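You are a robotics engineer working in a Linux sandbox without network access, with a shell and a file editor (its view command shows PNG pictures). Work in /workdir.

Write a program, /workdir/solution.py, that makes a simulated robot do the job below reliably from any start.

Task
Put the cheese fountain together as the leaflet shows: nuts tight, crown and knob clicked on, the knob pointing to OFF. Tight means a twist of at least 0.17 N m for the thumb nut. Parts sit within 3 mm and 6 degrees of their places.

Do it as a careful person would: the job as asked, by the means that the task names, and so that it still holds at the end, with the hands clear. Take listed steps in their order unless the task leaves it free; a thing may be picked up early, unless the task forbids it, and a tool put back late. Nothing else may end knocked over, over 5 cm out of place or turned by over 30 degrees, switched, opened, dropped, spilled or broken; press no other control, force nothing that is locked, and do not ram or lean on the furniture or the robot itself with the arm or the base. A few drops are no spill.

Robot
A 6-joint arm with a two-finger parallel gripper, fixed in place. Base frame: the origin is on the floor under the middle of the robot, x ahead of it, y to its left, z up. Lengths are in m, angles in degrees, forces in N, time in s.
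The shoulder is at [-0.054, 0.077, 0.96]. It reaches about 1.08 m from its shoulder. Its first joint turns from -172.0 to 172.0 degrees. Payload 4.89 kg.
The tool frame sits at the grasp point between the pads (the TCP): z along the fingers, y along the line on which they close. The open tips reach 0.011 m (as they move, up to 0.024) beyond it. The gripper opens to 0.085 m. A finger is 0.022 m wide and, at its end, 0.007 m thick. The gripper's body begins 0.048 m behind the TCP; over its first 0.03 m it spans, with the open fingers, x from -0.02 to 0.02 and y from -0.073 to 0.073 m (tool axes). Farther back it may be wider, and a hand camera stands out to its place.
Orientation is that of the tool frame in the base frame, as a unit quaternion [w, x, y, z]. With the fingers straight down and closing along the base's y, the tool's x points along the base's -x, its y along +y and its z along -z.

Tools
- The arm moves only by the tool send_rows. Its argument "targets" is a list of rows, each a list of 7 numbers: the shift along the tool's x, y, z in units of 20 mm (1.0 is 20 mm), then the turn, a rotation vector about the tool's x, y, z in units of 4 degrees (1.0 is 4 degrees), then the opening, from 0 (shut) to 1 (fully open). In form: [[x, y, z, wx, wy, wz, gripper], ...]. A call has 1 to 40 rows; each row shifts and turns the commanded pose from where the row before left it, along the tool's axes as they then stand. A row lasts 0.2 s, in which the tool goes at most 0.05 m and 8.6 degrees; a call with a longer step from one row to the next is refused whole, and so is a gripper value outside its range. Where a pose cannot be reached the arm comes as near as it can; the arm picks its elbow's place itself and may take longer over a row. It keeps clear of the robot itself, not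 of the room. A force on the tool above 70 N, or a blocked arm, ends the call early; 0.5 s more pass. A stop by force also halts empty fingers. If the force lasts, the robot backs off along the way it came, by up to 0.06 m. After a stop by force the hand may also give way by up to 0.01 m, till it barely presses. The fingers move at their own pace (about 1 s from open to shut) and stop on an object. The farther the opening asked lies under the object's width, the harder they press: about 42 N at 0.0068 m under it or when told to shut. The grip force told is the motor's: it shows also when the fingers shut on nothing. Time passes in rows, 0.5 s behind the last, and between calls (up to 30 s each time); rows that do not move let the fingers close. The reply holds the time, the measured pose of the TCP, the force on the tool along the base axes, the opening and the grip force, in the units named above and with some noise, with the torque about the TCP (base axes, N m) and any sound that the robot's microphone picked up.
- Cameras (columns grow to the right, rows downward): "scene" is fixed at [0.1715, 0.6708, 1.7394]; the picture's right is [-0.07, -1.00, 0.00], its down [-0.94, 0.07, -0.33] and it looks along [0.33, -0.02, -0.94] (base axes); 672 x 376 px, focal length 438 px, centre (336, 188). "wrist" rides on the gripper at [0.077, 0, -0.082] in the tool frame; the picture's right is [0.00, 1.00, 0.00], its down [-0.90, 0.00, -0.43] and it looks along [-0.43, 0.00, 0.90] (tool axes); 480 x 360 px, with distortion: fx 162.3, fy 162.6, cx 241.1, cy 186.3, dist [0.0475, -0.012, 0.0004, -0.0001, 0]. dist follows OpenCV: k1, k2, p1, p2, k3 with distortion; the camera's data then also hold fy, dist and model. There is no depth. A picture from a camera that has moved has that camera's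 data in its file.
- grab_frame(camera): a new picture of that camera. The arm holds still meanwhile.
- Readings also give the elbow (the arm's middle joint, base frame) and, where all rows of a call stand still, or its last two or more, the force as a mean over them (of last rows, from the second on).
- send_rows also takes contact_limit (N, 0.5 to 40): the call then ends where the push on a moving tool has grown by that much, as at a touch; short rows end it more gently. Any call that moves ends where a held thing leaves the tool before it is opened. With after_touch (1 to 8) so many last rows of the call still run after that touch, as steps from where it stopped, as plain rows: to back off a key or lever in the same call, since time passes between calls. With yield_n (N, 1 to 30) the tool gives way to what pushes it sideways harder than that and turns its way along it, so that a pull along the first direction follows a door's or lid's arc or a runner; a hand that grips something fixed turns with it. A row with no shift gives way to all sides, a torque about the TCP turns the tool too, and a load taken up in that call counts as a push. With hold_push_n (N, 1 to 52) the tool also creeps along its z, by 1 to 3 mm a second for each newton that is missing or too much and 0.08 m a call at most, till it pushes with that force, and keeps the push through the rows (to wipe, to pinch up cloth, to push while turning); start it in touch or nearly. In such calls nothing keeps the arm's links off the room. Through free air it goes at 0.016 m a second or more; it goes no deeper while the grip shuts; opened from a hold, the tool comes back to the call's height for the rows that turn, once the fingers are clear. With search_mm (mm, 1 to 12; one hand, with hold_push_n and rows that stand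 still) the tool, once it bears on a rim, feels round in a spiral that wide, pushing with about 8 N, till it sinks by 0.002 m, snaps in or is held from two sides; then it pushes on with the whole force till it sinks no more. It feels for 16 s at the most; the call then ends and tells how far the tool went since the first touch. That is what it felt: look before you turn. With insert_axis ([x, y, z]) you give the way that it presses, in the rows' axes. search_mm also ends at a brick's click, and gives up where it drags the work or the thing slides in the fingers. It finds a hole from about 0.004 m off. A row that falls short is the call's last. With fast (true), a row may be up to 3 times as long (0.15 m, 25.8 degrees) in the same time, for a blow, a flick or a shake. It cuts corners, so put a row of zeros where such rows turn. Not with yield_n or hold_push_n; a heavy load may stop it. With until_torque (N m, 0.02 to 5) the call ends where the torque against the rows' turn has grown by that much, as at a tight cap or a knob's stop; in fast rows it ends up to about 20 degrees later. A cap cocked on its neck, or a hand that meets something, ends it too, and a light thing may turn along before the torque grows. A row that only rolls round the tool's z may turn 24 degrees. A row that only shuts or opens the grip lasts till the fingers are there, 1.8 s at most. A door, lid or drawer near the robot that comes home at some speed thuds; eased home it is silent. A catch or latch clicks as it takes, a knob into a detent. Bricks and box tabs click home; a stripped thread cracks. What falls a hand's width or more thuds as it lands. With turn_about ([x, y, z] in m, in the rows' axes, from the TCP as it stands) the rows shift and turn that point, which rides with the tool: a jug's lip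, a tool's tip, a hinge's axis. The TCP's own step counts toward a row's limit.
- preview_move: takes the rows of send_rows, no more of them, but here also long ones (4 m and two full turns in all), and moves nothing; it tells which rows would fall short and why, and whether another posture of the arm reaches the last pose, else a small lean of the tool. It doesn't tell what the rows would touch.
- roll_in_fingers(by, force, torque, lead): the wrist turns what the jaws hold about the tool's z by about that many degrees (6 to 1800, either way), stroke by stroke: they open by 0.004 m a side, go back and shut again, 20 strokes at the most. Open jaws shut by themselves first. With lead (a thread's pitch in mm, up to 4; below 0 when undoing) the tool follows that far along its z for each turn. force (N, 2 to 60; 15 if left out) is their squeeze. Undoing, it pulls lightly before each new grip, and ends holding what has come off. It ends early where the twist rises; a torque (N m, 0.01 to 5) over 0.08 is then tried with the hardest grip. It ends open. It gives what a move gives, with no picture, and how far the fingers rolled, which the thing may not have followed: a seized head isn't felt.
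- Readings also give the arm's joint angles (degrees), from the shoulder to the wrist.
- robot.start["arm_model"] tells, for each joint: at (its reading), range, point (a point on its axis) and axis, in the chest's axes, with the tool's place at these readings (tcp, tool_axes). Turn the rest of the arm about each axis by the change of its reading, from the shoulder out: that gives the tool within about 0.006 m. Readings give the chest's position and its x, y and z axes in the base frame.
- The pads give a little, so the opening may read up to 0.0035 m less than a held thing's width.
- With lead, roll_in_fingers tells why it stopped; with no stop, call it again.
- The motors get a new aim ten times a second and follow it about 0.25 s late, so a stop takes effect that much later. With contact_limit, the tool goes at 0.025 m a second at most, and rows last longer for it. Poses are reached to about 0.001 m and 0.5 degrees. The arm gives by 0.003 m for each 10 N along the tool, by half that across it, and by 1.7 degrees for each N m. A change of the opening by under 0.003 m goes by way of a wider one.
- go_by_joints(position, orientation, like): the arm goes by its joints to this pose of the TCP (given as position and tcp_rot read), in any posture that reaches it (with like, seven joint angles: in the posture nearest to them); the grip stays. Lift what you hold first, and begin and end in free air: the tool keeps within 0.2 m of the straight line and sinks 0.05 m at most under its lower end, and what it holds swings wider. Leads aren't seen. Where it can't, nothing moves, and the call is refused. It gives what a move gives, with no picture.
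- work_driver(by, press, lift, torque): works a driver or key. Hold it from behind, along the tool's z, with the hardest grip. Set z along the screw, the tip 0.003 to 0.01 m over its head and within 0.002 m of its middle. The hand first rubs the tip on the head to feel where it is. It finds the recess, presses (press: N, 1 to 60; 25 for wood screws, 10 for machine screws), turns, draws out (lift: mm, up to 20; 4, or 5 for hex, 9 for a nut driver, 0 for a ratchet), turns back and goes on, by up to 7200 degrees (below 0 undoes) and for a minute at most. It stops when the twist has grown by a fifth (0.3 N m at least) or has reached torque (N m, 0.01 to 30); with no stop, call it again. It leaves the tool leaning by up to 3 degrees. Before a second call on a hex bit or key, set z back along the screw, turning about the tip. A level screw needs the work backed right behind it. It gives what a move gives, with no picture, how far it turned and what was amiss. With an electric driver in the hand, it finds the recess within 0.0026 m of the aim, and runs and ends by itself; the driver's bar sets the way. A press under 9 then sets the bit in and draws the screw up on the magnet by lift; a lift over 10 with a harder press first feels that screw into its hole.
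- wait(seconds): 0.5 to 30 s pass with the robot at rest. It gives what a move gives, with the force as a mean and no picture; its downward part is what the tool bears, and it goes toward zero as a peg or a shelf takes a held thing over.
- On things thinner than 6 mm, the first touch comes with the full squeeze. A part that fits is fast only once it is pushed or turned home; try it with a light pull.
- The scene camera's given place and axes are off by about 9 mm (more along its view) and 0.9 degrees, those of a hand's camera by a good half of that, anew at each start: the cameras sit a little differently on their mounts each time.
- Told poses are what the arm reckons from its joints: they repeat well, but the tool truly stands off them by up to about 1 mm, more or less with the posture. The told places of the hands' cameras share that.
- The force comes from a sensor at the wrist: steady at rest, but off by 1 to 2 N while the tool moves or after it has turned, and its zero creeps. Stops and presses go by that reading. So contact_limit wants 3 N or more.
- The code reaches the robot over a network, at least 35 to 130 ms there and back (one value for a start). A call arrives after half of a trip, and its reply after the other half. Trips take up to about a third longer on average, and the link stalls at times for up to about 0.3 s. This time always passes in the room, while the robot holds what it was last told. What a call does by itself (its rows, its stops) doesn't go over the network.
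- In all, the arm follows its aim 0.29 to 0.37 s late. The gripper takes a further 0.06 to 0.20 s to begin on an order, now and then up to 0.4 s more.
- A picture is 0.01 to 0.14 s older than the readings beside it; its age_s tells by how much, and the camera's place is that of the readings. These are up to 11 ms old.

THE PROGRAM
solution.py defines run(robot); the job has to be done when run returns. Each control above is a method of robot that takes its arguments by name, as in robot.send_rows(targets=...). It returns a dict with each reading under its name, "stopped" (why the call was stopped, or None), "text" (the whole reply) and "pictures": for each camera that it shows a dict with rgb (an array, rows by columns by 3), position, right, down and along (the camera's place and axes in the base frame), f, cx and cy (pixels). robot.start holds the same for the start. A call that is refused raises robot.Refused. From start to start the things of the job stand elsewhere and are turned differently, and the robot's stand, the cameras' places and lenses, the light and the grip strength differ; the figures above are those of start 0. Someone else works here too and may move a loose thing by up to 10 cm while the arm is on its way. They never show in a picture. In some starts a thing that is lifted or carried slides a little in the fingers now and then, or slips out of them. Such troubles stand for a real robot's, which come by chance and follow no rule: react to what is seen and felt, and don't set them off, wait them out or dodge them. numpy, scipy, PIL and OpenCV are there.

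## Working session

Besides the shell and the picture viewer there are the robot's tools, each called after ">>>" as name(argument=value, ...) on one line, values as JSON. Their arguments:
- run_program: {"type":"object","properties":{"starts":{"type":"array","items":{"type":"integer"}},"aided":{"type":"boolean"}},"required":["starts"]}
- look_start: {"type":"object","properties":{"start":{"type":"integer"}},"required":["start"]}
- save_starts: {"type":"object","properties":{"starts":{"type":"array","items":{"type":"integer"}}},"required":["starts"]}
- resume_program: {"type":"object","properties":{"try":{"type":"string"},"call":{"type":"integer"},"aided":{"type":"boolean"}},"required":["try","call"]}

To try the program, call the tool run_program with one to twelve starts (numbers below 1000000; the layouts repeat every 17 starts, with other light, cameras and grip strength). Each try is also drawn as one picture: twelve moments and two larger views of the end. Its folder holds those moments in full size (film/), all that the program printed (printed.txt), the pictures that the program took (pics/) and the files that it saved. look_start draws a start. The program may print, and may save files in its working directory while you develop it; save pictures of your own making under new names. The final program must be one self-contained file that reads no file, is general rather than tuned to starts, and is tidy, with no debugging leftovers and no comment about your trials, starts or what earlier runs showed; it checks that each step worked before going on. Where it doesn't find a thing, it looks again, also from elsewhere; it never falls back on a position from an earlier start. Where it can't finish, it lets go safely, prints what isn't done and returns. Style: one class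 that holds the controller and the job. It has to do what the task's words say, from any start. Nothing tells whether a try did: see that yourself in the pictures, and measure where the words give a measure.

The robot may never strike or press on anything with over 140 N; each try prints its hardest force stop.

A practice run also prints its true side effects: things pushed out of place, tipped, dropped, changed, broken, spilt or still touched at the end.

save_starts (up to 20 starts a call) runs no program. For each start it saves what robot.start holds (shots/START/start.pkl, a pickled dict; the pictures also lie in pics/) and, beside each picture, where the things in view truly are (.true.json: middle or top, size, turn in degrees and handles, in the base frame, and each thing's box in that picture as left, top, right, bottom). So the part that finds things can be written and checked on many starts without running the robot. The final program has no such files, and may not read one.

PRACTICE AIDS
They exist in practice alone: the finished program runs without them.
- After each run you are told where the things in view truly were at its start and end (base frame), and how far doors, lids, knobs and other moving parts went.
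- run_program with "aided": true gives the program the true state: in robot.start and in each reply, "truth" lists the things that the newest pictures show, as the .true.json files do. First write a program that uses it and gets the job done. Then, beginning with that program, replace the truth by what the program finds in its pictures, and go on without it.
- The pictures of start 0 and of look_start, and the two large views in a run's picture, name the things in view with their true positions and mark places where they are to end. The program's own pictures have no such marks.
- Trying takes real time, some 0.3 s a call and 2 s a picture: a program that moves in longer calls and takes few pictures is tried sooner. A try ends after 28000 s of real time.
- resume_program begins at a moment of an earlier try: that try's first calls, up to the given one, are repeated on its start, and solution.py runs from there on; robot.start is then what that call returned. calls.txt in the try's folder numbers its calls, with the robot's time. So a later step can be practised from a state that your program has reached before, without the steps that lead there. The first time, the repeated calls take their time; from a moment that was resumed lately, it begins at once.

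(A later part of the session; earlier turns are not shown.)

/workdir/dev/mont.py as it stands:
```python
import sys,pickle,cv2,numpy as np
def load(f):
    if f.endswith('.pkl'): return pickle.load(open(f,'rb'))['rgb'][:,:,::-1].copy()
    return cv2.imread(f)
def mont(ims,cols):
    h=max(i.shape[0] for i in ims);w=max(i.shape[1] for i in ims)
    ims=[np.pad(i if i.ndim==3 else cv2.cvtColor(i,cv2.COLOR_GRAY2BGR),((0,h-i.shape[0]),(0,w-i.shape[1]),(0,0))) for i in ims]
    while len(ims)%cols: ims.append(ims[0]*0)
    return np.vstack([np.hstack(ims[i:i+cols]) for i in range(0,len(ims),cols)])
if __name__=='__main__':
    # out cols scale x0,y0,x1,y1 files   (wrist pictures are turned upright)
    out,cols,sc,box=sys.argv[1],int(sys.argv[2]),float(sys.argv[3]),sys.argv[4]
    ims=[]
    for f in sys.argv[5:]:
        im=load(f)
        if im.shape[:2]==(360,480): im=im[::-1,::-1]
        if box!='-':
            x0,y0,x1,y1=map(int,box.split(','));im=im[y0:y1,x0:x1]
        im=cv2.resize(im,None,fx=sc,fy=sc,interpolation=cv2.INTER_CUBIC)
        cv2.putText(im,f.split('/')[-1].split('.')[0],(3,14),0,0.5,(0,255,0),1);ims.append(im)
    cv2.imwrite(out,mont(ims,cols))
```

View /workdir/v/a.png

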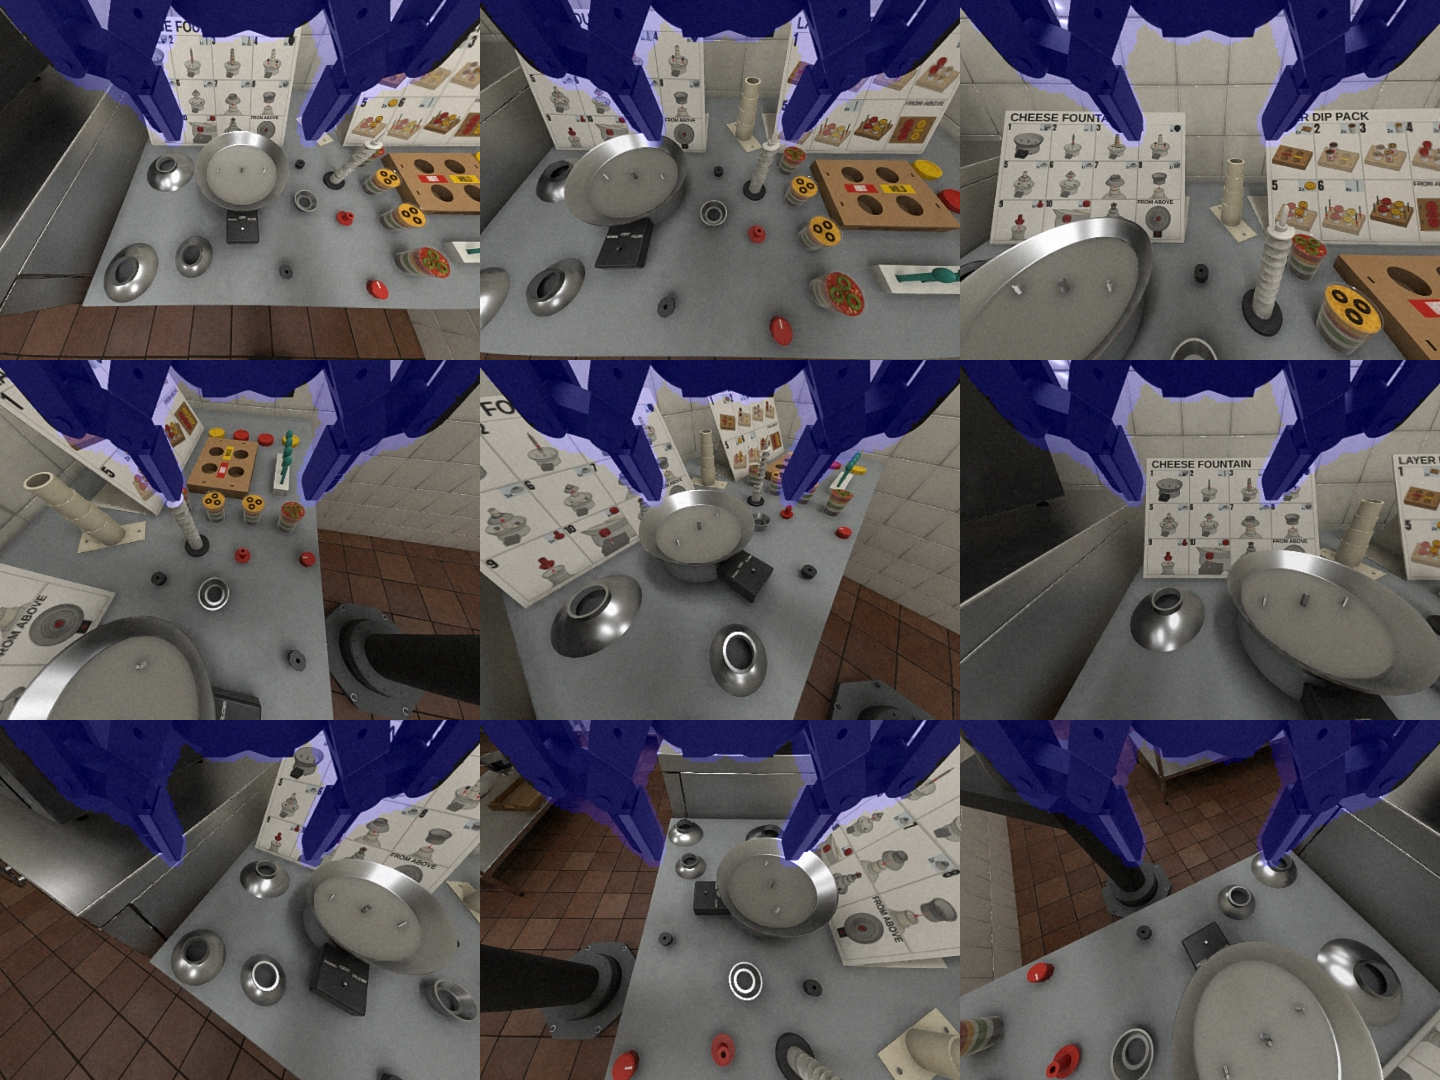

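```bash
cd /workdir && ls && ls dev runs && cat dev/p1_vision.py dev/p2_edges.py
```

```text
dev
pics
runs
shots
solution.py
start0
v
dev:
ba.py
ctl.py
e1.py
e2.py
e3.py
e4.py
e5.py
e6.py
geo.py
lib.py
m2.py
m3.py
m4.py
m5.py
m6.py
meas.py
mont.py
p1_vision.py
p2_edges.py
p3_parts.py
p4_arm.py

runs:
002_start0
003_start0
004_start0
005_start1
005_start10
005_start14
005_start15
005_start16
005_start3
005_start5
005_start8
006_start0
007_start0
"""Puts the cheese fountain together in the order of its leaflet.

Lengths are in metres and angles in degrees. Parts are found by fitting the edges of
their known shapes to pictures; the hand camera is calibrated anew in every run.
"""
from types import SimpleNamespace

import cv2
import numpy as np
from scipy.ndimage import gaussian_filter1d, maximum_filter
from scipy.optimize import least_squares
from scipy.sparse import coo_matrix
from scipy.sparse.csgraph import connected_components
from scipy.spatial.transform import Rotation

MM = 0.001
UP = np.array([0.0, 0.0, 1.0])


# ---------------------------------------------------------------- geometry

def unit(v):
    return v / (np.linalg.norm(v, axis=-1, keepdims=True) + 1e-12)


def turn(vector):
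    """Rotation matrix of a rotation vector."""
    return Rotation.from_rotvec(vector, degrees=True).as_matrix()


def turn_vector(matrix):
    return Rotation.from_matrix(matrix).as_rotvec(degrees=True)


def heading(yaw):
    return np.array([np.cos(np.radians(yaw)), np.sin(np.radians(yaw)), 0.0])


def bearing_of(vector):
    return float(np.degrees(np.arctan2(vector[1], vector[0])))


def wrap(angle, period=360.0):
    return (angle + period / 2) % period - period / 2


# ---------------------------------------------------------------- pictures

def make_view(picture, correction=np.zeros(6)):
    """A picture with its camera, moved by a correction (mm and degrees, camera axes)."""
    axes = np.array([picture["right"], picture["down"], picture["along"]], float).T
    axes = Rotation.from_matrix(axes).as_matrix()
    rgb = np.ascontiguousarray(picture["rgb"], np.uint8)
    view = SimpleNamespace(
        rgb=rgb, told_place=np.array(picture["position"], float), told_axes=axes,
        focal=np.array([picture["f"], picture.get("fy", picture["f"])], float),
        centre=np.array([picture["cx"], picture["cy"]], float) - 0.5,
        dist=np.array(picture.get("dist", np.zeros(5)), float),
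        tone=cv2.GaussianBlur(np.log(rgb.astype(np.float32) + 40), (0, 0), 0.6),
        clear=np.ones(rgb.shape[:2], np.float32))
    correct_view(view, correction)
    return view


def correct_view(view, correction):
    view.place = view.told_place + view.told_axes @ correction[:3] * MM
    view.axes = view.told_axes @ turn(correction[3:])


def project(view, points):
    """Pixels of points; those that the lens cannot show land far outside the picture."""
    local = (points - view.place) @ view.axes
    depth = np.maximum(local[..., 2], 1e-4)
    x, y = local[..., 0] / depth, local[..., 1] / depth
    r2 = np.minimum(x * x + y * y, 4.0)
    k1, k2, p1, p2, k3 = view.dist
    gain = 1 + r2 * (k1 + r2 * (k2 + r2 * k3))
    shear = 2 * (p1 * np.clip(y, -2, 2) + p2 * np.clip(x, -2, 2))
    flat = np.stack([x * (gain + shear) + p2 * r2, y * (gain + shear) + p1 * r2], -1)
    return np.clip(flat * view.focal + view.centre, -9000, 9000)


def camera_rays(view, pixels):
    lens = np.array([[view.focal[0], 0, view.centre[0]], [0, view.focal[1], view.centre[1]], [0, 0, 1]])
    pixels = np.asarray(pixels, float).reshape(-1, 1, 2)
    flat = cv2.undistortPointsIter(pixels, lens, view.dist, None, None, (3, 20, 1e-9))[:, 0]
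    return np.c_[flat, np.ones(len(flat))]


def on_level(view, pixels, height):
    rays = camera_rays(view, pixels) @ view.axes.T
    return view.place + rays * (height - view.place[2]) / rays[:, 2:]


def sample(image, pixels, kind=cv2.INTER_LINEAR):
    """Values of an image at a two-dimensional array of pixels; zero outside it."""
    return cv2.remap(image, pixels.astype(np.float32), None, kind)


# ---------------------------------------------------------------- shapes and their edges

def lathe(profile, rings=(), sides=(), at=(0, 0)):
    """A turned body: (radius, height) corners in mm, and the corners and walls that show as edges."""
    return SimpleNamespace(profile=np.array(profile, float) * MM, rings=rings, sides=sides,
                           at=np.array([*at, 0], float) * MM)


def shape(*lathes, lines=(), flight=None):
    """A part, with the middle of its foot as origin and its sizes in mm.

    It is made of turned bodies, straight edges (chains of corners) and perhaps a screw flight
    (radius, pitch, lowest and highest level, thickness), which ends at the top on the x axis.
    """
    lines = [np.array(pair, float) * MM for chain in lines for pair in zip(chain, chain[1:])]
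    return SimpleNamespace(lathes=lathes, lines=lines, flight=flight and tuple(np.array(flight) * MM))


def pose(place, axes=np.eye(3)):
    return SimpleNamespace(place=np.array(place, float), axes=axes)


def hidden(form, points, eye):
    """Which points the shape's turned bodies hide from the eye (all in the shape's axes)."""
    sight = eye - points
    rise = np.where(np.abs(sight[:, 2]) < 1e-6, 1e-6, sight[:, 2])
    length = np.linalg.norm(sight, axis=1)
    result = np.zeros(len(points), bool)
    for body in form.lathes:
        for (r0, z0), (r1, z1) in zip(body.profile, body.profile[1:]):
            t0, dt = (z0 - points[:, 2]) / rise, (z1 - z0) / rise
            start = (points - body.at + sight * t0[:, None])[:, :2]
            run = sight[:, :2] * dt[:, None]
            a = (run * run).sum(1) - (r1 - r0) ** 2 + 1e-18
            b = (start * run).sum(1) - r0 * (r1 - r0)
            square = b * b - a * ((start * start).sum(1) - r0 ** 2)
            for sign in (-1, 1):
                s = (-b + sign * np.sqrt(np.abs(square))) / a
                t = t0 + s * dt
                result |= (square > 0) & (s >= 0) & (s <= 1) & (t * length > MM) & (t < 1)
    if form.flight:
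        radius, pitch, low, high, thickness = form.flight
        a, b = (sight[:, :2] ** 2).sum(1) + 1e-12, (points * sight)[:, :2].sum(1)
        root = np.sqrt(np.maximum(b * b - a * ((points[:, :2] ** 2).sum(1) - radius ** 2), 0))
        enter, leave = np.maximum((-b - root) / a, MM / length), (-b + root) / a
        first, last = points + sight * enter[:, None], points + sight * leave[:, None]
        angle = np.arctan2(first[:, 1], first[:, 0]) / (2 * np.pi)
        swept = wrap(np.arctan2(last[:, 1], last[:, 0]) / (2 * np.pi) - angle, 1.0)
        turns = [np.floor((np.clip(end[:, 2] + thickness / 2, low, high) - high) / pitch - phase)
                 for end, phase in ((first, angle), (last, angle + swept))]
        result |= (leave > enter) & (leave < 1) & (turns[0] != turns[1])
    return result


def outline(form, eye, step):
    """Points and tangents of the edges that the eye sees (all in the shape's axes)."""
    points, tangents, lines = [np.zeros((0, 3))], [np.zeros((0, 3))], list(form.lines)
    for body in form.lathes:
        for radius, height in body.profile[list(body.rings)]:
            angle = np.linspace(0, 2 * np.pi, max(8, int(2 * np.pi * radius / step)), endpoint=False)
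            spoke = np.c_[np.cos(angle), np.sin(angle), 0 * angle]
            points.append(body.at + radius * spoke + height * UP)
            tangents.append(np.cross(UP, spoke))
        toward = eye - body.at
        for wall in body.sides:
            (r0, z0), (r1, z1) = body.profile[wall:wall + 2]
            cosine = (r0 + (r1 - r0) / (z1 - z0) * (toward[2] - z0)) / np.hypot(*toward[:2])
            for sign in (-1, 1) if abs(cosine) < 1 else ():
                spoke = heading(bearing_of(toward) + sign * np.degrees(np.arccos(cosine)))
                lines.append([body.at + r0 * spoke + z0 * UP, body.at + r1 * spoke + z1 * UP])
    if form.flight:
        radius, pitch, low, high, thickness = form.flight
        angle = np.arange(0, 2 * np.pi * (low - high) / pitch, -step / radius)
        spoke = np.c_[np.cos(angle), np.sin(angle), 0 * angle]
        for level in (high, high - thickness):
            points.append(radius * spoke + (level + pitch * angle[:, None] / (2 * np.pi)) * UP)
            tangents.append(unit(np.cross(UP, spoke) + UP * pitch / (2 * np.pi * radius)))
    for start, end in lines:
        count = max(1, round(np.linalg.norm(np.cross(end - start, unit(eye - (start + end) / 2))) / step))
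        points.append(start + (np.arange(count)[:, None] + 0.5) / count * (end - start))
        tangents.append(np.tile(unit(end - start), (count, 1)))
    points, tangents = np.vstack(points), np.vstack(tangents)
    seen = ~hidden(form, points, eye)
    return points[seen], tangents[seen]


def edges_in_view(form, at, view, others=(), spacing=2.5):
    """Visible edge points of a placed shape, with their pixels and directions in the picture."""
    eye = (view.place - at.place) @ at.axes
    middle = np.mean([b.at + UP * z for b in form.lathes for z in b.profile[[*b.rings, *b.sides], 1]]
                     + [line.mean(0) for line in form.lines], axis=0)
    points, tangents = outline(form, eye, spacing * np.linalg.norm(eye - middle) / view.focal[0])
    points, tangents = at.place + points @ at.axes.T, tangents @ at.axes.T
    pixels = project(view, points)
    along = unit(project(view, points + 1e-4 * tangents) - pixels)
    keep = np.all((pixels > 4) & (pixels < np.array(view.rgb.shape[1::-1]) - 5), axis=1)
    if keep.any():
        keep &= sample(view.clear, pixels[None])[0] > 0.9
    for other, where in others:
        keep &= ~hidden(other, (points - where.place) @ where.axes, (view.place - where.place) @ where.axes)
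    return points[keep], pixels[keep], along[keep]


def grain_map(view, blur):
    """For each pixel, the doubled angle of its edge as a vector as long as the edge is distinct."""
    cache = view.__dict__.setdefault("grain", {})
    if blur not in cache:
        tone = cv2.GaussianBlur(view.tone, (0, 0), 0.6)
        gx, gy = cv2.Scharr(tone, -1, 1, 0) / 32, cv2.Scharr(tone, -1, 0, 1) / 32
        power = (gx * gx + gy * gy).mean(2)
        grain = np.dstack([(gy * gy - gx * gx).mean(2), -2 * (gx * gy).mean(2)])
        grain /= (power + 0.3 * cv2.GaussianBlur(power, (0, 0), 1.5) + 0.018 ** 2)[..., None]
        cache[blur] = cv2.GaussianBlur(grain, (0, 0), blur)
    return cache[blur]


def agreement(view, pixels, along, blur):
    """How well the picture's edges at these pixels run in the given directions, from -1 to 1."""
    grain = sample(grain_map(view, blur), pixels)
    x, y = along[..., 0], along[..., 1]
    return grain[..., 0] * (x * x - y * y) + grain[..., 1] * 2 * x * y


def match(form, at, views, others=()):
    """Mean agreement of a placed shape with the pictures."""
    total, count = 0.0, 0
    for view in views:
        _, pixels, along = edges_in_view(form, at, view, others)
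        if len(pixels):
            total += agreement(view, pixels[None], along[None], 0.5).sum()
            count += len(pixels)
    return total / (count + 8)


def edge_profiles(view, pixels, along, offsets):
    """Strength of edges met on short lines across the expected ones."""
    across = along[:, ::-1] * [1, -1]
    line = pixels[:, None] + across[:, None] * offsets[:, None]
    tone = sum(sample(view.tone, line + k * along[:, None], cv2.INTER_CUBIC) for k in (-1.2, 0, 1.2)) / 3
    slope = gaussian_filter1d(tone, 1.2, axis=1, order=1, mode="nearest") / (offsets[1] - offsets[0])
    power = (slope * slope).mean(2)
    inside = sample(view.clear, line) > 0.99
    return power * inside / (gaussian_filter1d(power, 8, axis=1) + 0.012 ** 2), across


def fit(form, at, views, slack, others=(), widths=(2.0, 1.4, 1.0, 0.7, 0.7)):
    """Draws a shape onto the edges near it, in ever narrower bands (pixels).

    slack tells how far it may plausibly shift (mm) and turn along the base axes; the turn is
    about the shape's origin. The result carries its match as score.
    """
    first, at = at, pose(at.place, at.axes)
    stiffness = 1 / np.maximum(np.array(slack, float), 1e-3) ** 2
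    offsets = np.arange(-6, 6.01, 0.25)
    for width in widths:
        strengths, levers = [], []
        for view in views:
            points, pixels, along = edges_in_view(form, at, view, others)
            if len(points) < 4:
                continue
            strength, across = edge_profiles(view, pixels, along, offsets)
            moves = [axis * MM for axis in np.eye(3)]
            moves += [np.cross(np.radians(axis), points - at.place) for axis in np.eye(3)]
            levers.append(np.stack([((project(view, points + 0.1 * move) - pixels) * across).sum(1) * 10
                                    for move in moves], 1))
            strengths.append(strength)
        if not levers:
            break
        strength, lever = np.vstack(strengths), np.vstack(levers)
        drift = np.r_[(at.place - first.place) / MM, turn_vector(at.axes @ first.axes.T)]
        change = np.zeros(6)
        for _ in range(15):
            pull = strength * np.exp(-0.5 * ((offsets - (lever @ change)[:, None]) / width) ** 2)
            mass = pull.sum(1) + 1e-9
            weighted = lever.T * mass / (mass + 8 * width)
            change = np.linalg.solve(weighted @ lever + np.diag(stiffness),
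                                     weighted @ (pull @ offsets / mass) - stiffness * drift)
        at = pose(at.place + change[:3] * MM, turn(change[3:]) @ at.axes)
    at.score = match(form, at, views, others)
    return at


def sweep(form, at, views, shifts, blur, others=()):
    """Match of a shape at each of many small shifts from a pose."""
    total, count = np.zeros(len(shifts)), np.full(len(shifts), 8.0)
    for view in views:
        eye = (view.place - at.place) @ at.axes
        points, tangents = outline(form, eye, 3 * np.linalg.norm(eye) / view.focal[0])
        points, tangents = at.place + points @ at.axes.T, tangents @ at.axes.T
        for other, where in others:
            keep = ~hidden(other, (points - where.place) @ where.axes, (view.place - where.place) @ where.axes)
            points, tangents = points[keep], tangents[keep]
        if len(points) < 4:
            continue
        skip = 1 + len(points) // 110
        points, tangents = points[::skip], tangents[::skip]
        along = unit(project(view, points + 1e-4 * tangents) - project(view, points))
        pixels = project(view, points + shifts[:, None])
        clear = sample(view.clear, pixels)
        total += (agreement(view, pixels, along, blur) * clear).sum(1)
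        count += 0.85 * clear.sum(1) + 0.15 * len(points)
    return total / count


def grid(half, step):
    line = np.arange(-round(half / step), round(half / step) + 1) * step
    return np.array([(x, y, 0.0) for x in line for y in line])


def search(form, at, views, radius, count=6, others=()):
    """The best places for a shape on its level within a radius, each fitted, best first."""
    tile = grid(0.03, 0.003)
    places, scores = [], []
    for middle in grid(radius, 0.063):
        if np.linalg.norm(middle) < radius + 0.03:
            places.append(at.place + middle + tile)
            scores.append(sweep(form, pose(at.place + middle, at.axes), views, tile, 1.2, others))
    places, scores, found = np.vstack(places), np.hstack(scores), []
    for _ in range(count):
        best = places[scores.argmax()]
        scores[np.linalg.norm(places - best, axis=1) < 0.008] = -1
        found.append(fit(form, pose(best, at.axes), views, (5, 5, 0, 0, 0, 0), others, (2.0, 1.2, 0.8)))
    return sorted(found, key=lambda one: -one.score)
```

```bash
cd /workdir && cat dev/p3_parts.py dev/p4_arm.py dev/lib.py dev/e4.py dev/m6.py
```

```text
# ---------------------------------------------------------------- the kit

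TABLE_HEIGHT = 0.74
BOWL_FLOOR = 70.5 * MM
PIN_TOP = 89.2 * MM
STUD_TOP = 85.5 * MM
STUD_SPAN = 56.1 * MM
PLATE_THICKNESS = 3.3 * MM
TOWER_HEIGHT = 168 * MM
SHAFT_OFFSET = -132.2 * MM
SHAFT_TOP = 50 * MM
PANEL_TOP = 38.2 * MM
REST_HEIGHT = 9 * MM


def tier_shape(skirt, waist, collar, foot, top):
    profile = [(skirt, 0), waist, (collar, foot), (collar, top), (collar - 4.1, top), (collar - 4.1, top - 15)]
    return shape(lathe(profile, (0, 2, 3, 4, 5), (0, 1, 2)))


SHAPES = {
    "base": shape(
        lathe([(0, 70.6), (86.2, 70.7), (108.3, 98.4), (88, 68), (92, 0)], (1, 2)),
        lathe([(3.95, 70.7), (3.95, 89.2), (0, 89.2)], (0, 1), (0,)),
        *[lathe([(2.9, 70.7), (2.9, 85.5), (0, 85.5)], (0, 1), (0,), (0, side * 56.1)) for side in (-1, 1)],
        lathe([(2.5, 38.2), (2.5, 49.9), (0, 49.9)], (1,), (0,), (-132.2, 0)),
        lines=[[(-95, 35, 38.2), (-156.5, 35, 38.2), (-156.5, 35, 2.8), (-156.5, -35, 2.8),
                (-156.5, -35, 38.2), (-95, -35, 38.2)]]),
    "auger": shape(
        lathe([(13.7, 0), (13.7, 20), (5.7, 20), (5.7, 156.3), (2.9, 156.3), (2.9, 179.5), (0, 181)],
              (0, 1, 3), (0, 2, 4)),
        flight=(13.3, 14.85, 24, 155.9, 1.5)),
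    "rest": shape(lathe([(28, 0), (28, 6.2), (13.7, 6.3), (13.7, 9), (13.7, 29), (13, 160), (0, 160)],
                        (0, 1, 3), (0, 3))),
    "tower": shape(
        lathe([(25.5, 3.3), (25.5, 63.7), (23, 63.7), (23, 101.3), (20.5, 101.3), (20.5, 135), (18.2, 135),
               (18.2, 168.1), (14.1, 168.1), (14.1, 0)], (0, 1, 3, 5, 7, 8), (0, 2, 4, 6)),
        *[lathe([(3.5, 0), (3.5, 3.3)], (1,), (), (0, side * 56.1)) for side in (-1, 1)],
        lines=[[(27, 70, 3.3), (27, -70, 3.3), (-27, -70, 3.3), (-27, 70, 3.3), (27, 70, 3.3)]]),
    "nut": shape(lathe([(6.8, 0), (6.8, 8.3), (12.3, 8.3), (12.3, 22.1), (2.9, 22.1), (2.9, 0)],
                       (0, 2, 3, 4), (0, 2))),
    "large tier": tier_shape(67.7, (51.7, 16.7), 27.5, 25.8, 37.3),
    "medium tier": tier_shape(53.8, (42.5, 13.6), 25, 21.8, 33.3),
    "small tier": tier_shape(42, (35.5, 10.3), 22.5, 18.5, 30),
    "crown": shape(lathe([(22.2, 0), (22.2, 12), (28.5, 26.3), (25.7, 26.6), (19.3, 13.4), (14, 13.4), (14, 11.4)],
                         (0, 2, 3, 4, 5), (0, 1))),
    "bearing": shape(lathe([(12, 0), (12, 8.6), (17.3, 8.6), (17.3, 11.4), (7.6, 11.4), (7.6, 34.1), (3.3, 34.1),
                            (3.3, 0)], (0, 2, 3, 5, 6), (0, 2, 4))),
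    "knob": shape(lathe([(14.4, 0), (14.7, 17), (0, 17)], (0, 1), (0,))),
    "cup": shape(lathe([(19, 0), (26, 68), (0, 68)], (0, 1), (0,))),
}


def kind_of(name):
    return name.rstrip("0123456789 ")


# ---------------------------------------------------------------- the hand and the arm

FULL_OPENING = 0.085
ARM_AXIS = np.array([0.06, 0.0, 0.96])
ARM_LENGTH = 0.817


def hand_axes(yaw, pitch):
    """Tool axes with the fingers tipped from straight down by pitch toward yaw, the camera behind them."""
    return turn([0, 0, yaw]) @ turn([0, 180 - pitch, 0])


def tip_depth(width):
    """How far the finger tips reach beyond the TCP at an opening."""
    return np.sqrt(0.057 ** 2 - (width / 2 - 0.0054) ** 2) - 0.0326


def chain(start, end, radius, count):
    return np.c_[np.linspace(start, end, count), np.full(count, radius)]


def hand_balls(width):
    """Balls (x, y, z, radius) that cover the hand, in the tool's axes."""
    y, tip = width / 2 / MM, tip_depth(width) / MM
    quarter = np.vstack([
        chain((7.5, y + 3.5, tip - 3.5), (7.5, y + 3.5, tip - 35), 3.8, 7),
        chain((2, y + 3.5, tip - 3.5), (2, y + 3.5, tip - 8), 3.8, 2),
        chain((1, y + 7.5, tip - 13), (4, y + 8, tip - 43), 7.5, 5),
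        chain((9, y + 8, tip - 43), (12, 13, -77), 7, 7),
        chain((7, y + 21, tip - 49), (7, 61, -74 - y / 4), 7, 7),
        chain((3, 53, -78), (3, 40, -83), 10, 2),
        chain((0, 8, -62), (0, 28, -82), 14, 3),
        chain((24, 6, -111), (15, 19, -111), 14, 2)])
    middle = np.vstack([
        chain((0, 0, -130), (0, 0, -270), 39, 6),
        chain((45, 0, -114), (70, 0, -102), 7, 3),
        chain((82, -5, -95), (82, 5, -95), 18, 2),
        chain((-44, -6, -91), (-44, 6, -91), 16, 2),
        chain((-44, -6, -105), (-44, 6, -105), 16, 2)])
    return np.vstack([quarter * [a, b, 1, 1] for a in (-1, 1) for b in (-1, 1)] + [middle]) * MM


def placed(balls, at):
    return np.c_[at.place + balls[:, :3] @ at.axes.T, balls[:, 3]]


def arm_posture(tool):
    """Spare reach, the last joint's angle and balls round the wrist for a pose of the tool."""
    wrist = tool.place - 0.2417 * tool.axes[:, 2] - ARM_AXIS
    offset = np.degrees(np.arcsin(min(1.0, 0.134 / np.hypot(*wrist[:2]))))
    left = heading(bearing_of(wrist) - offset + 90)
    link = unit(np.cross(tool.axes[:, 2], left))
    spare = ARM_LENGTH - np.linalg.norm(wrist - 0.1 * link - 0.134 * left)
    roll = np.degrees(np.arctan2(link @ tool.axes[:, 1], -link @ tool.axes[:, 0]))
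    corner = ARM_AXIS + wrist - 0.1 * link
    balls = np.vstack([chain(corner - 0.02 * link, corner + 0.06 * link, 0.043, 3),
                       chain(corner - 0.05 * left, corner - 0.15 * left, 0.05, 3)])
    return spare, roll, balls


def reachable(tool):
    spare, roll, _ = arm_posture(tool)
    return spare > 0.008 and abs(roll) < 168


def mask_hand(view, tool, width, margin):
    """Marks the pixels of a hand-camera picture that the hand itself covers."""
    height, across = view.rgb.shape[:2]
    pixels = np.dstack(np.meshgrid(np.arange(1, across, 3), np.arange(1, height, 3)))
    rays = unit(camera_rays(view, pixels) @ view.axes.T)
    balls = hand_balls(width)
    balls = placed(balls[balls[:, 0] < 0.04], tool)
    toward = balls[:, :3] - view.place
    limit = np.sqrt((toward ** 2).sum(1) - (balls[:, 3] + margin) ** 2)
    clear = np.all(rays @ toward.T < limit, axis=1).reshape(pixels.shape[:2])
    view.clear = cv2.resize(clear.astype(np.float32), (across, height))


def line_poses(start, end, step, angle=7.0):
    """Poses along a straight move that speeds up and slows down gently."""
    swing = turn_vector(end.axes @ start.axes.T)
    need = max(np.linalg.norm(end.place - start.place) / step, np.linalg.norm(swing) / angle)
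    pace = np.ones(1) if need < 0.34 else np.r_[0.33, 0.67, np.ones(max(0, int(need) - 1)), 0.67, 0.33]
    return [pose(start.place + share * (end.place - start.place), turn(share * swing) @ start.axes)
            for share in np.cumsum(pace) / pace.sum()]


# ---------------------------------------------------------------- calibration of the hand camera

def feature_tracks(views):
    """Marks that several pictures share: picture number, mark number and pixel of each sighting."""
    finder = cv2.SIFT_create(contrastThreshold=0.02, enable_precise_upscale=True)
    pixels, looks, rays = [], [], []
    for view in views:
        grey = cv2.cvtColor(view.rgb, cv2.COLOR_RGB2GRAY)
        marks, look = finder.detectAndCompute(grey, (view.clear > 0.99).astype(np.uint8))
        small = [mark.size < 8 for mark in marks]
        pixels.append(np.array([mark.pt for mark in marks])[small])
        looks.append(np.sqrt(look / look.sum(1, keepdims=True))[small])
        rays.append(unit(camera_rays(view, pixels[-1]) @ view.axes.T))
    first = np.cumsum([0] + [len(one) for one in pixels])
    pairs = []
    for i, view in enumerate(views):
        for j in range(i):
            unlike = 1 - looks[i] @ looks[j].T
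            own, partner = np.arange(len(unlike)), unlike.argmin(1)
            best, second = np.sort(unlike, 1)[:, :2].T
            base, normal = view.place - views[j].place, np.cross(rays[i], rays[j][partner])
            good = (unlike.argmin(0)[partner] == own) & (best < 0.65 * second)
            good &= np.abs(normal @ base) < 0.02 * (np.linalg.norm(normal, axis=1) + np.linalg.norm(base))
            pairs += zip(own[good] + first[i], partner[good] + first[j])
    links = coo_matrix((np.ones(len(pairs)), np.array(pairs).T), (first[-1], first[-1]))
    mark = connected_components(links, directed=False)[1]
    keep = np.bincount(mark)[mark] >= 3
    return np.repeat(np.arange(len(views)), np.diff(first))[keep], mark[keep], np.vstack(pixels)[keep]


def calibrate(views):
    """The camera's offset on its mount that makes the rays of shared marks meet, and their number."""
    number, mark, pixels = feature_tracks(views)
    seen = camera_rays(views[0], pixels)
    told_axes = np.array([view.told_axes for view in views])
    told_places = np.array([view.told_place for view in views])

    def misses(correction):
        axes = (told_axes @ turn(correction[3:]))[number]
        eyes = (told_places + told_axes @ correction[:3] * MM)[number]
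        rays = unit(np.einsum("nij,nj->ni", axes, seen))
        weight = np.ones(len(rays))
        for _ in range(2):
            across = (np.eye(3) - rays[:, :, None] * rays[:, None]) * weight[:, None, None]
            left, right = np.zeros((mark.max() + 1, 3, 3)), np.zeros((mark.max() + 1, 3, 1))
            np.add.at(left, mark, across)
            np.add.at(right, mark, across @ eyes[:, :, None])
            toward = np.linalg.solve(left + 1e-9 * np.eye(3), right)[mark, :, 0] - eyes
            weight = 1 / (toward ** 2).sum(1)
        local = np.einsum("nji,nj->ni", axes, toward)
        return (views[0].focal * (local[:, :2] / np.maximum(local[:, 2:], 0.03) - seen[:, :2])).ravel()

    result = np.zeros(6)
    for limit in (6.0, 2.0, 1.0, 0.8, 0.8):
        mark = np.unique(mark, return_inverse=True)[1]
        result = least_squares(misses, result, loss="cauchy", f_scale=limit / 3, max_nfev=15).x
        keep = np.linalg.norm(misses(result).reshape(-1, 2), axis=1) < limit
        keep &= np.bincount(mark, keep)[mark] >= 3
        number, mark, seen = number[keep], mark[keep], seen[keep]
    return result, len(mark)
import glob,os,pickle,sys,time,json
_d=os.path.dirname(os.path.abspath(__file__))
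for _f in sorted(glob.glob(_d+'/p[0-9]_*.py')): exec(compile(open(_f).read(),_f,'exec'))
from mont import mont
np.set_printoptions(precision=2,suppress=True,linewidth=200)
COR=np.array([-4.95,2.05,-3.5,-0.03,0.30,-0.60])
def V(n):
    p=pickle.load(open(f'{_d}/../runs/003_start0/{n}.pkl','rb'));v=make_view(p,COR); v.name=n
    m=np.max([pickle.load(open(f'{_d}/../runs/003_start0/{k}.pkl','rb'))['rgb'].mean(2) for k in('auger4','auger5','bowl1','auger1','small0','knob0')],0)
    v.clear=cv2.erode((m>85).astype(np.uint8)|(np.arange(360)<205)[:,None],np.ones((7,7))).astype(np.float32); return v
def draw(v,items,size=300,others=(),pad=8):
    px=np.vstack([edges_in_view(f,a,v,others)[1] for f,a in items])
    if not len(px): return np.zeros((size,size,3),np.uint8)
    c=(px.max(0)+px.min(0))/2; h=(px.max(0)-px.min(0)).max()/2+pad; s=size/2/h
    if v.rgb.shape[0]==360: s=-s
    A=np.array([[s,0,size/2-s*c[0]],[0,s,size/2-s*c[1]]])
    im=cv2.warpAffine((255*(v.rgb[:,:,::-1]/255)**0.7).astype(np.uint8),A,(size,size),flags=cv2.INTER_CUBIC)
    for q in px@A[:,:2].T+A[:,2]: cv2.circle(im,tuple(int(x*16) for x in q),12,(0,255,0),-1,cv2.LINE_AA,4)
    cv2.putText(im,getattr(v,'name',''),(2,12),0,0.4,(0,255,255),1)
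    return im
def fitshape(make,x0,at,views,slack,sd=2.0,its=6):
    "fit shape parameters together with the pose"
    x=np.array(x0,float); offsets=np.arange(-6,6.01,0.25); n=len(x)
    from scipy.spatial import cKDTree
    at=fit(make(x),at,views,slack)
    for width in [1.5,1.0]+[0.7]*its:
        S,L=[],[]
        for v in views:
            pts,px,al=edges_in_view(make(x),at,v)
            if len(pts)<4: continue
            s,ac=edge_profiles(v,px,al,offsets); cols=[]
            for i in range(n):
                xx=x.copy();xx[i]+=0.2
                _,p2,a2=edges_in_view(make(xx),at,v,spacing=0.2); d,j=cKDTree(np.c_[p2,a2*5]).query(np.c_[px,al*5])
                cols.append(np.where(d<1,((p2[j]-px)*ac).sum(1)/0.2,0))
            for m in [a*MM for a in np.eye(3)]+[np.cross(np.radians(a),pts-at.place) for a in np.eye(3)]:
                cols.append(((project(v,pts+0.1*m)-px)*ac).sum(1)*10)
            S.append(s);L.append(np.stack(cols,1))
        S=np.vstack(S);L=np.vstack(L);ch=np.zeros(n+6);st=np.r_[np.full(n,1/sd**2),1/np.maximum(slack,1e-3)**2]
        for _ in range(15):
            pull=S*np.exp(-0.5*((offsets-(L@ch)[:,None])/width)**2);m=pull.sum(1)+1e-9;W=L.T*m/(m+8*width)
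            ch=np.linalg.solve(W@L+np.diag(st),W@(pull@offsets/m)-st*np.r_[x-x0,np.zeros(6)])
        x+=ch[:n];at=pose(at.place+ch[n:n+3]*MM,turn(ch[n+3:])@at.axes)
    at.score=match(make(x),at,views)
    return x,at
NAMES={'fountain base':'base','auger':'rest','fountain tower':'tower','large fountain tier':'large tier','medium fountain tier':'medium tier','small fountain tier':'small tier','auger bearing':'bearing','thumb nut':'nut','fountain crown':'crown','heat knob':'knob','hot dip cup':'cup','mild dip cup':'cup'}
def survey(s):
    D=pickle.load(open(f'{_d}/../runs/005_start{s}/survey.pkl','rb'));vs=[];T={}
    for p,pl,ax,tr in D:
        v=make_view(p);v.tool=pose(pl,ax);mask_hand(v,v.tool,0.085,0.009);vs.append(v)
        for t in tr:
            if t['name'] in NAMES and t['centre'] not in [x['centre'] for x in T.setdefault(NAMES[t['name']],[])]: T[NAMES[t['name']]].append(t)
    c,n=calibrate(vs)
    for v in vs: correct_view(v,c);mask_hand(v,v.tool,0.085,0.003)
    return vs,T,c
import pickle
def run(robot):
    st={}
    def take(o):
        q=o['tcp_rot']; st['t']=pose(o['position'],Rotation.from_quat([*q[1:],q[0]]).as_matrix()); st['o']=o
    take(robot.start)
    def go(end):
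        P=[st['t']]+line_poses(st['t'],end,0.045,8)+[end]
        rows=[[*map(float,(b.place-a.place)@a.axes/0.02),*map(float,turn_vector(a.axes.T@b.axes)/4),1.0] for a,b in zip(P,P[1:])]
        for i in range(0,len(rows),40): take(robot.send_rows(targets=rows[i:i+40]))
        print('err',np.round((st['t'].place-end.place)*1000,2),np.round(turn_vector(st['t'].axes@end.axes.T),2),st['o']['stopped'],np.round(arm_posture(end)[:2],3),st['o']['joint angles'][-1],st['o']['force'])
    sv=make_view(robot.start['pictures']['scene'])
    mid=on_level(sv,sv.centre,TABLE_HEIGHT)[0]
    bowl=shape(SHAPES['base'].lathes[0])
    c=search(bowl,pose(mid),[sv],0.45,3); print([(x.place,x.score) for x in c])
    B=c[0].place
    yaw=max(range(0,360,2),key=lambda y:match(SHAPES['base'],pose(B,turn([0,0,y])),[sv])); print(yaw)
    A=turn([0,0,yaw]); views=[]; out=[]
    go(pose([*st['t'].place[:2],1.1],st['t'].axes))
    for du,dv,z,dy,pt in [(-.12,0,.34,0,5),(-.10,-.18,.29,0,10),(-.02,-.18,.28,0,40),(-.10,-.2,.27,-80,5),(-.12,.08,.25,-50,20),(-.06,.14,.25,0,40),(-.16,.16,.27,30,10),(-.10,-.10,.27,90,5),(-.16,0,.25,150,0)]:
        go(pose(B+A@[du,dv,z],hand_axes(yaw+dy,pt)))
        o=robot.grab_frame(camera='wrist'); p=o['pictures']['wrist']; v=make_view(p); mask_hand(v,st['t'],0.085,0.009); views.append(v)
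        print('   mount',np.round((v.place-st['t'].place)@st['t'].axes*1000,2),np.round(turn_vector(st['t'].axes.T@v.axes),2))
        out.append((dict(p),st['t'].place,st['t'].axes,o.get('truth')))
    print(calibrate(views))
    pickle.dump(out,open('survey.pkl','wb'))
from lib import *
s=int(sys.argv[1]);t0=time.time();vs,T,c=survey(s);print(s,'cal',c,round(time.time()-t0,1))
b=T['base'][0];y=b['yaw']+90;B=np.array([*b['centre'][:2],.74])+0.0245*heading(y)
at=fit(SHAPES['base'],pose(B,turn([0,0,y])),vs,(5,5,5,0,0,3));print('base',(at.place-B)*1000,bearing_of(at.axes[:,0])-y,round(at.score,2))
print(np.array([(fit(SHAPES['base'],at,[v],(5,5,0,0,0,3)).place-at.place)[:2]*1000 for v in vs]).T)
oth=[(SHAPES['base'],at)]
if len(sys.argv)>2:
    print(T['cup'][0]);ims=[]
    for t in T['cup'][:2]:
        mk=lambda x:shape(lathe([(x[0],0),(x[1],x[2]),(0,x[2])],(0,1),(0,)))
        x,a=fitshape(mk,[19,26,68],pose([*t['centre'][:2],.74]),vs,(3,3,0,0,0,0));print(x,a.score)
    ims=[(v.rgb[:,:,::-1]*1.0+(1-v.clear[...,None])*[60,0,0]).clip(0,255).astype(np.uint8)[::-1,::-1] for v in vs]
    cv2.imwrite('../v/a.png',mont(ims,3))
for k in T:
    if k=='base': continue
    t0=time.time();f=shape(SHAPES[k].lathes[0])
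    R=search(f,pose(at.place-0.04*heading(y)-0.03*heading(y+90)),[vs[i] for i in(0,1,2,3,5,6)],0.36,8,oth);out=[];seen=[]
    for r in R:
        if any(np.linalg.norm(r.place-q)<0.004 for q in seen): continue
        seen.append(r.place);d=min(np.linalg.norm(r.place[:2]-t['centre'][:2]) for t in T[k]);out.append('%.2f(%.1f)'%(r.score,d*1000))
    print(' ',k,*out[:5],'t',round(time.time()-t0,1))
```

View /workdir/start0/pics/000_scene.png

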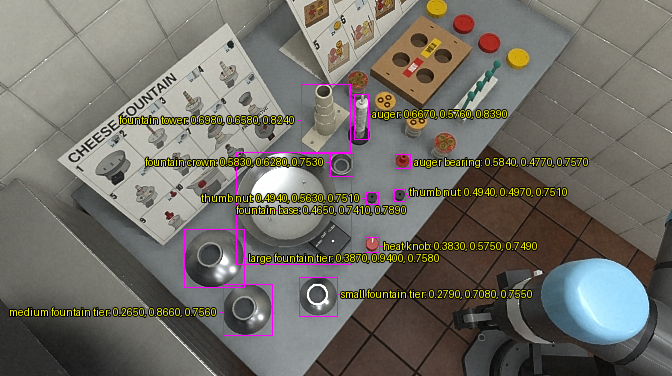

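```bash
cd /workdir && ls v runs/003_start0 | head -100; cat shots/0/pics/*scene*.true.json | head -c 5000; ls shots/0 shots/0/pics
```

```text
runs/003_start0:
auger0.pkl
auger1.pkl
auger2.pkl
auger3.pkl
auger4.pkl
auger5.pkl
auger6.pkl
auger7.pkl
bear0.pkl
bear1.pkl
bear2.pkl
bear3.pkl
bear4.pkl
bowl0.pkl
bowl1.pkl
bowl2.pkl
bowl3.pkl
bowl4.pkl
bowl5.pkl
cal0.pkl
cal1.pkl
cal2.pkl
cal3.pkl
cal4.pkl
cal5.pkl
cal6.pkl
cal7.pkl
cal8.pkl
cal9.pkl
calls.txt
crown0.pkl
crown1.pkl
crown2.pkl
film
film.png
knob0.pkl
knob1.pkl
knob2.pkl
knob3.pkl
knob4.pkl
large1.pkl
large2.pkl
med0.pkl
med1.pkl
med2.pkl
nut0.pkl
nut1.pkl
nut2.pkl
nut3.pkl
nut4.pkl
panel0.pkl
panel1.pkl
panel2.pkl
panel3.pkl
panel4.pkl
pics
printed.txt
small0.pkl
small1.pkl
small2.pkl
small3.pkl
small4.pkl
solution.py
tower0.pkl
tower1.pkl
tower2.pkl

v:
a.png
all0.png
all1.png
all2.png
b.png
c.png
s0.png
{"time_s": 0.0, "things": [{"name": "fountain base", "centre": [0.465, 0.741, 0.789], "size": [0.218, 0.267, 0.098], "yaw": -45.0, "tilt": 0, "foot_top_z": [0.74, 0.838], "box": [236, 152, 351, 264]}, {"name": "auger", "centre": [0.667, 0.576, 0.839], "size": [0.027, 0.027, 0.181], "yaw": -48.0, "tilt": 0, "foot_top_z": [0.749, 0.93], "box": [354, 94, 368, 139]}, {"name": "fountain tower", "centre": [0.698, 0.658, 0.824], "size": [0.14, 0.054, 0.168], "yaw": -42.0, "tilt": 0, "foot_top_z": [0.74, 0.908], "box": [301, 84, 350, 153]}, {"name": "large fountain tier", "centre": [0.387, 0.94, 0.758], "size": [0.136, 0.136, 0.037], "yaw": -45.0, "tilt": 0, "foot_top_z": [0.74, 0.777], "box": [184, 229, 244, 287]}, {"name": "medium fountain tier", "centre": [0.265, 0.866, 0.756], "size": [0.108, 0.108, 0.033], "yaw": -44.0, "tilt": 0, "foot_top_z": [0.74, 0.773], "box": [223, 284, 272, 335]}, {"name": "small fountain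 tier", "centre": [0.279, 0.708, 0.755], "size": [0.084, 0.084, 0.03], "yaw": -46.0, "tilt": 0, "foot_top_z": [0.74, 0.77], "box": [299, 277, 337, 316]}, {"name": "auger bearing", "centre": [0.584, 0.477, 0.757], "size": [0.035, 0.033, 0.034], "yaw": 8.0, "tilt": 0, "foot_top_z": [0.74, 0.774], "box": [395, 154, 410, 168]}, {"name": "thumb nut", "centre": [0.494, 0.497, 0.751], "size": [0.025, 0.025, 0.022], "yaw": 20.0, "tilt": 0, "foot_top_z": [0.74, 0.762], "box": [394, 189, 405, 201]}, {"name": "thumb nut", "centre": [0.494, 0.563, 0.751], "size": [0.025, 0.025, 0.022], "yaw": 146.0, "tilt": 0, "foot_top_z": [0.74, 0.762], "box": [366, 192, 378, 204]}, {"name": "fountain crown", "centre": [0.583, 0.628, 0.753], "size": [0.057, 0.057, 0.026], "yaw": -60.0, "tilt": 0, "foot_top_z": [0.74, 0.766], "box": [330, 153, 353, 176]}, {"name": "heat knob", "centre": [0.383, 0.575, 0.749], "size": [0.03, 0.03, 0.018], "yaw": -103.0, "tilt": 0, "foot_top_z": [0.74, 0.758], "box": [365, 237, 379, 252]}]}shots/0:
pics
start.pkl

shots/0/pics:
000_scene.json
000_scene.png
000_scene.true.json
000_wrist.json
000_wrist.png
000_wrist.true.json
```

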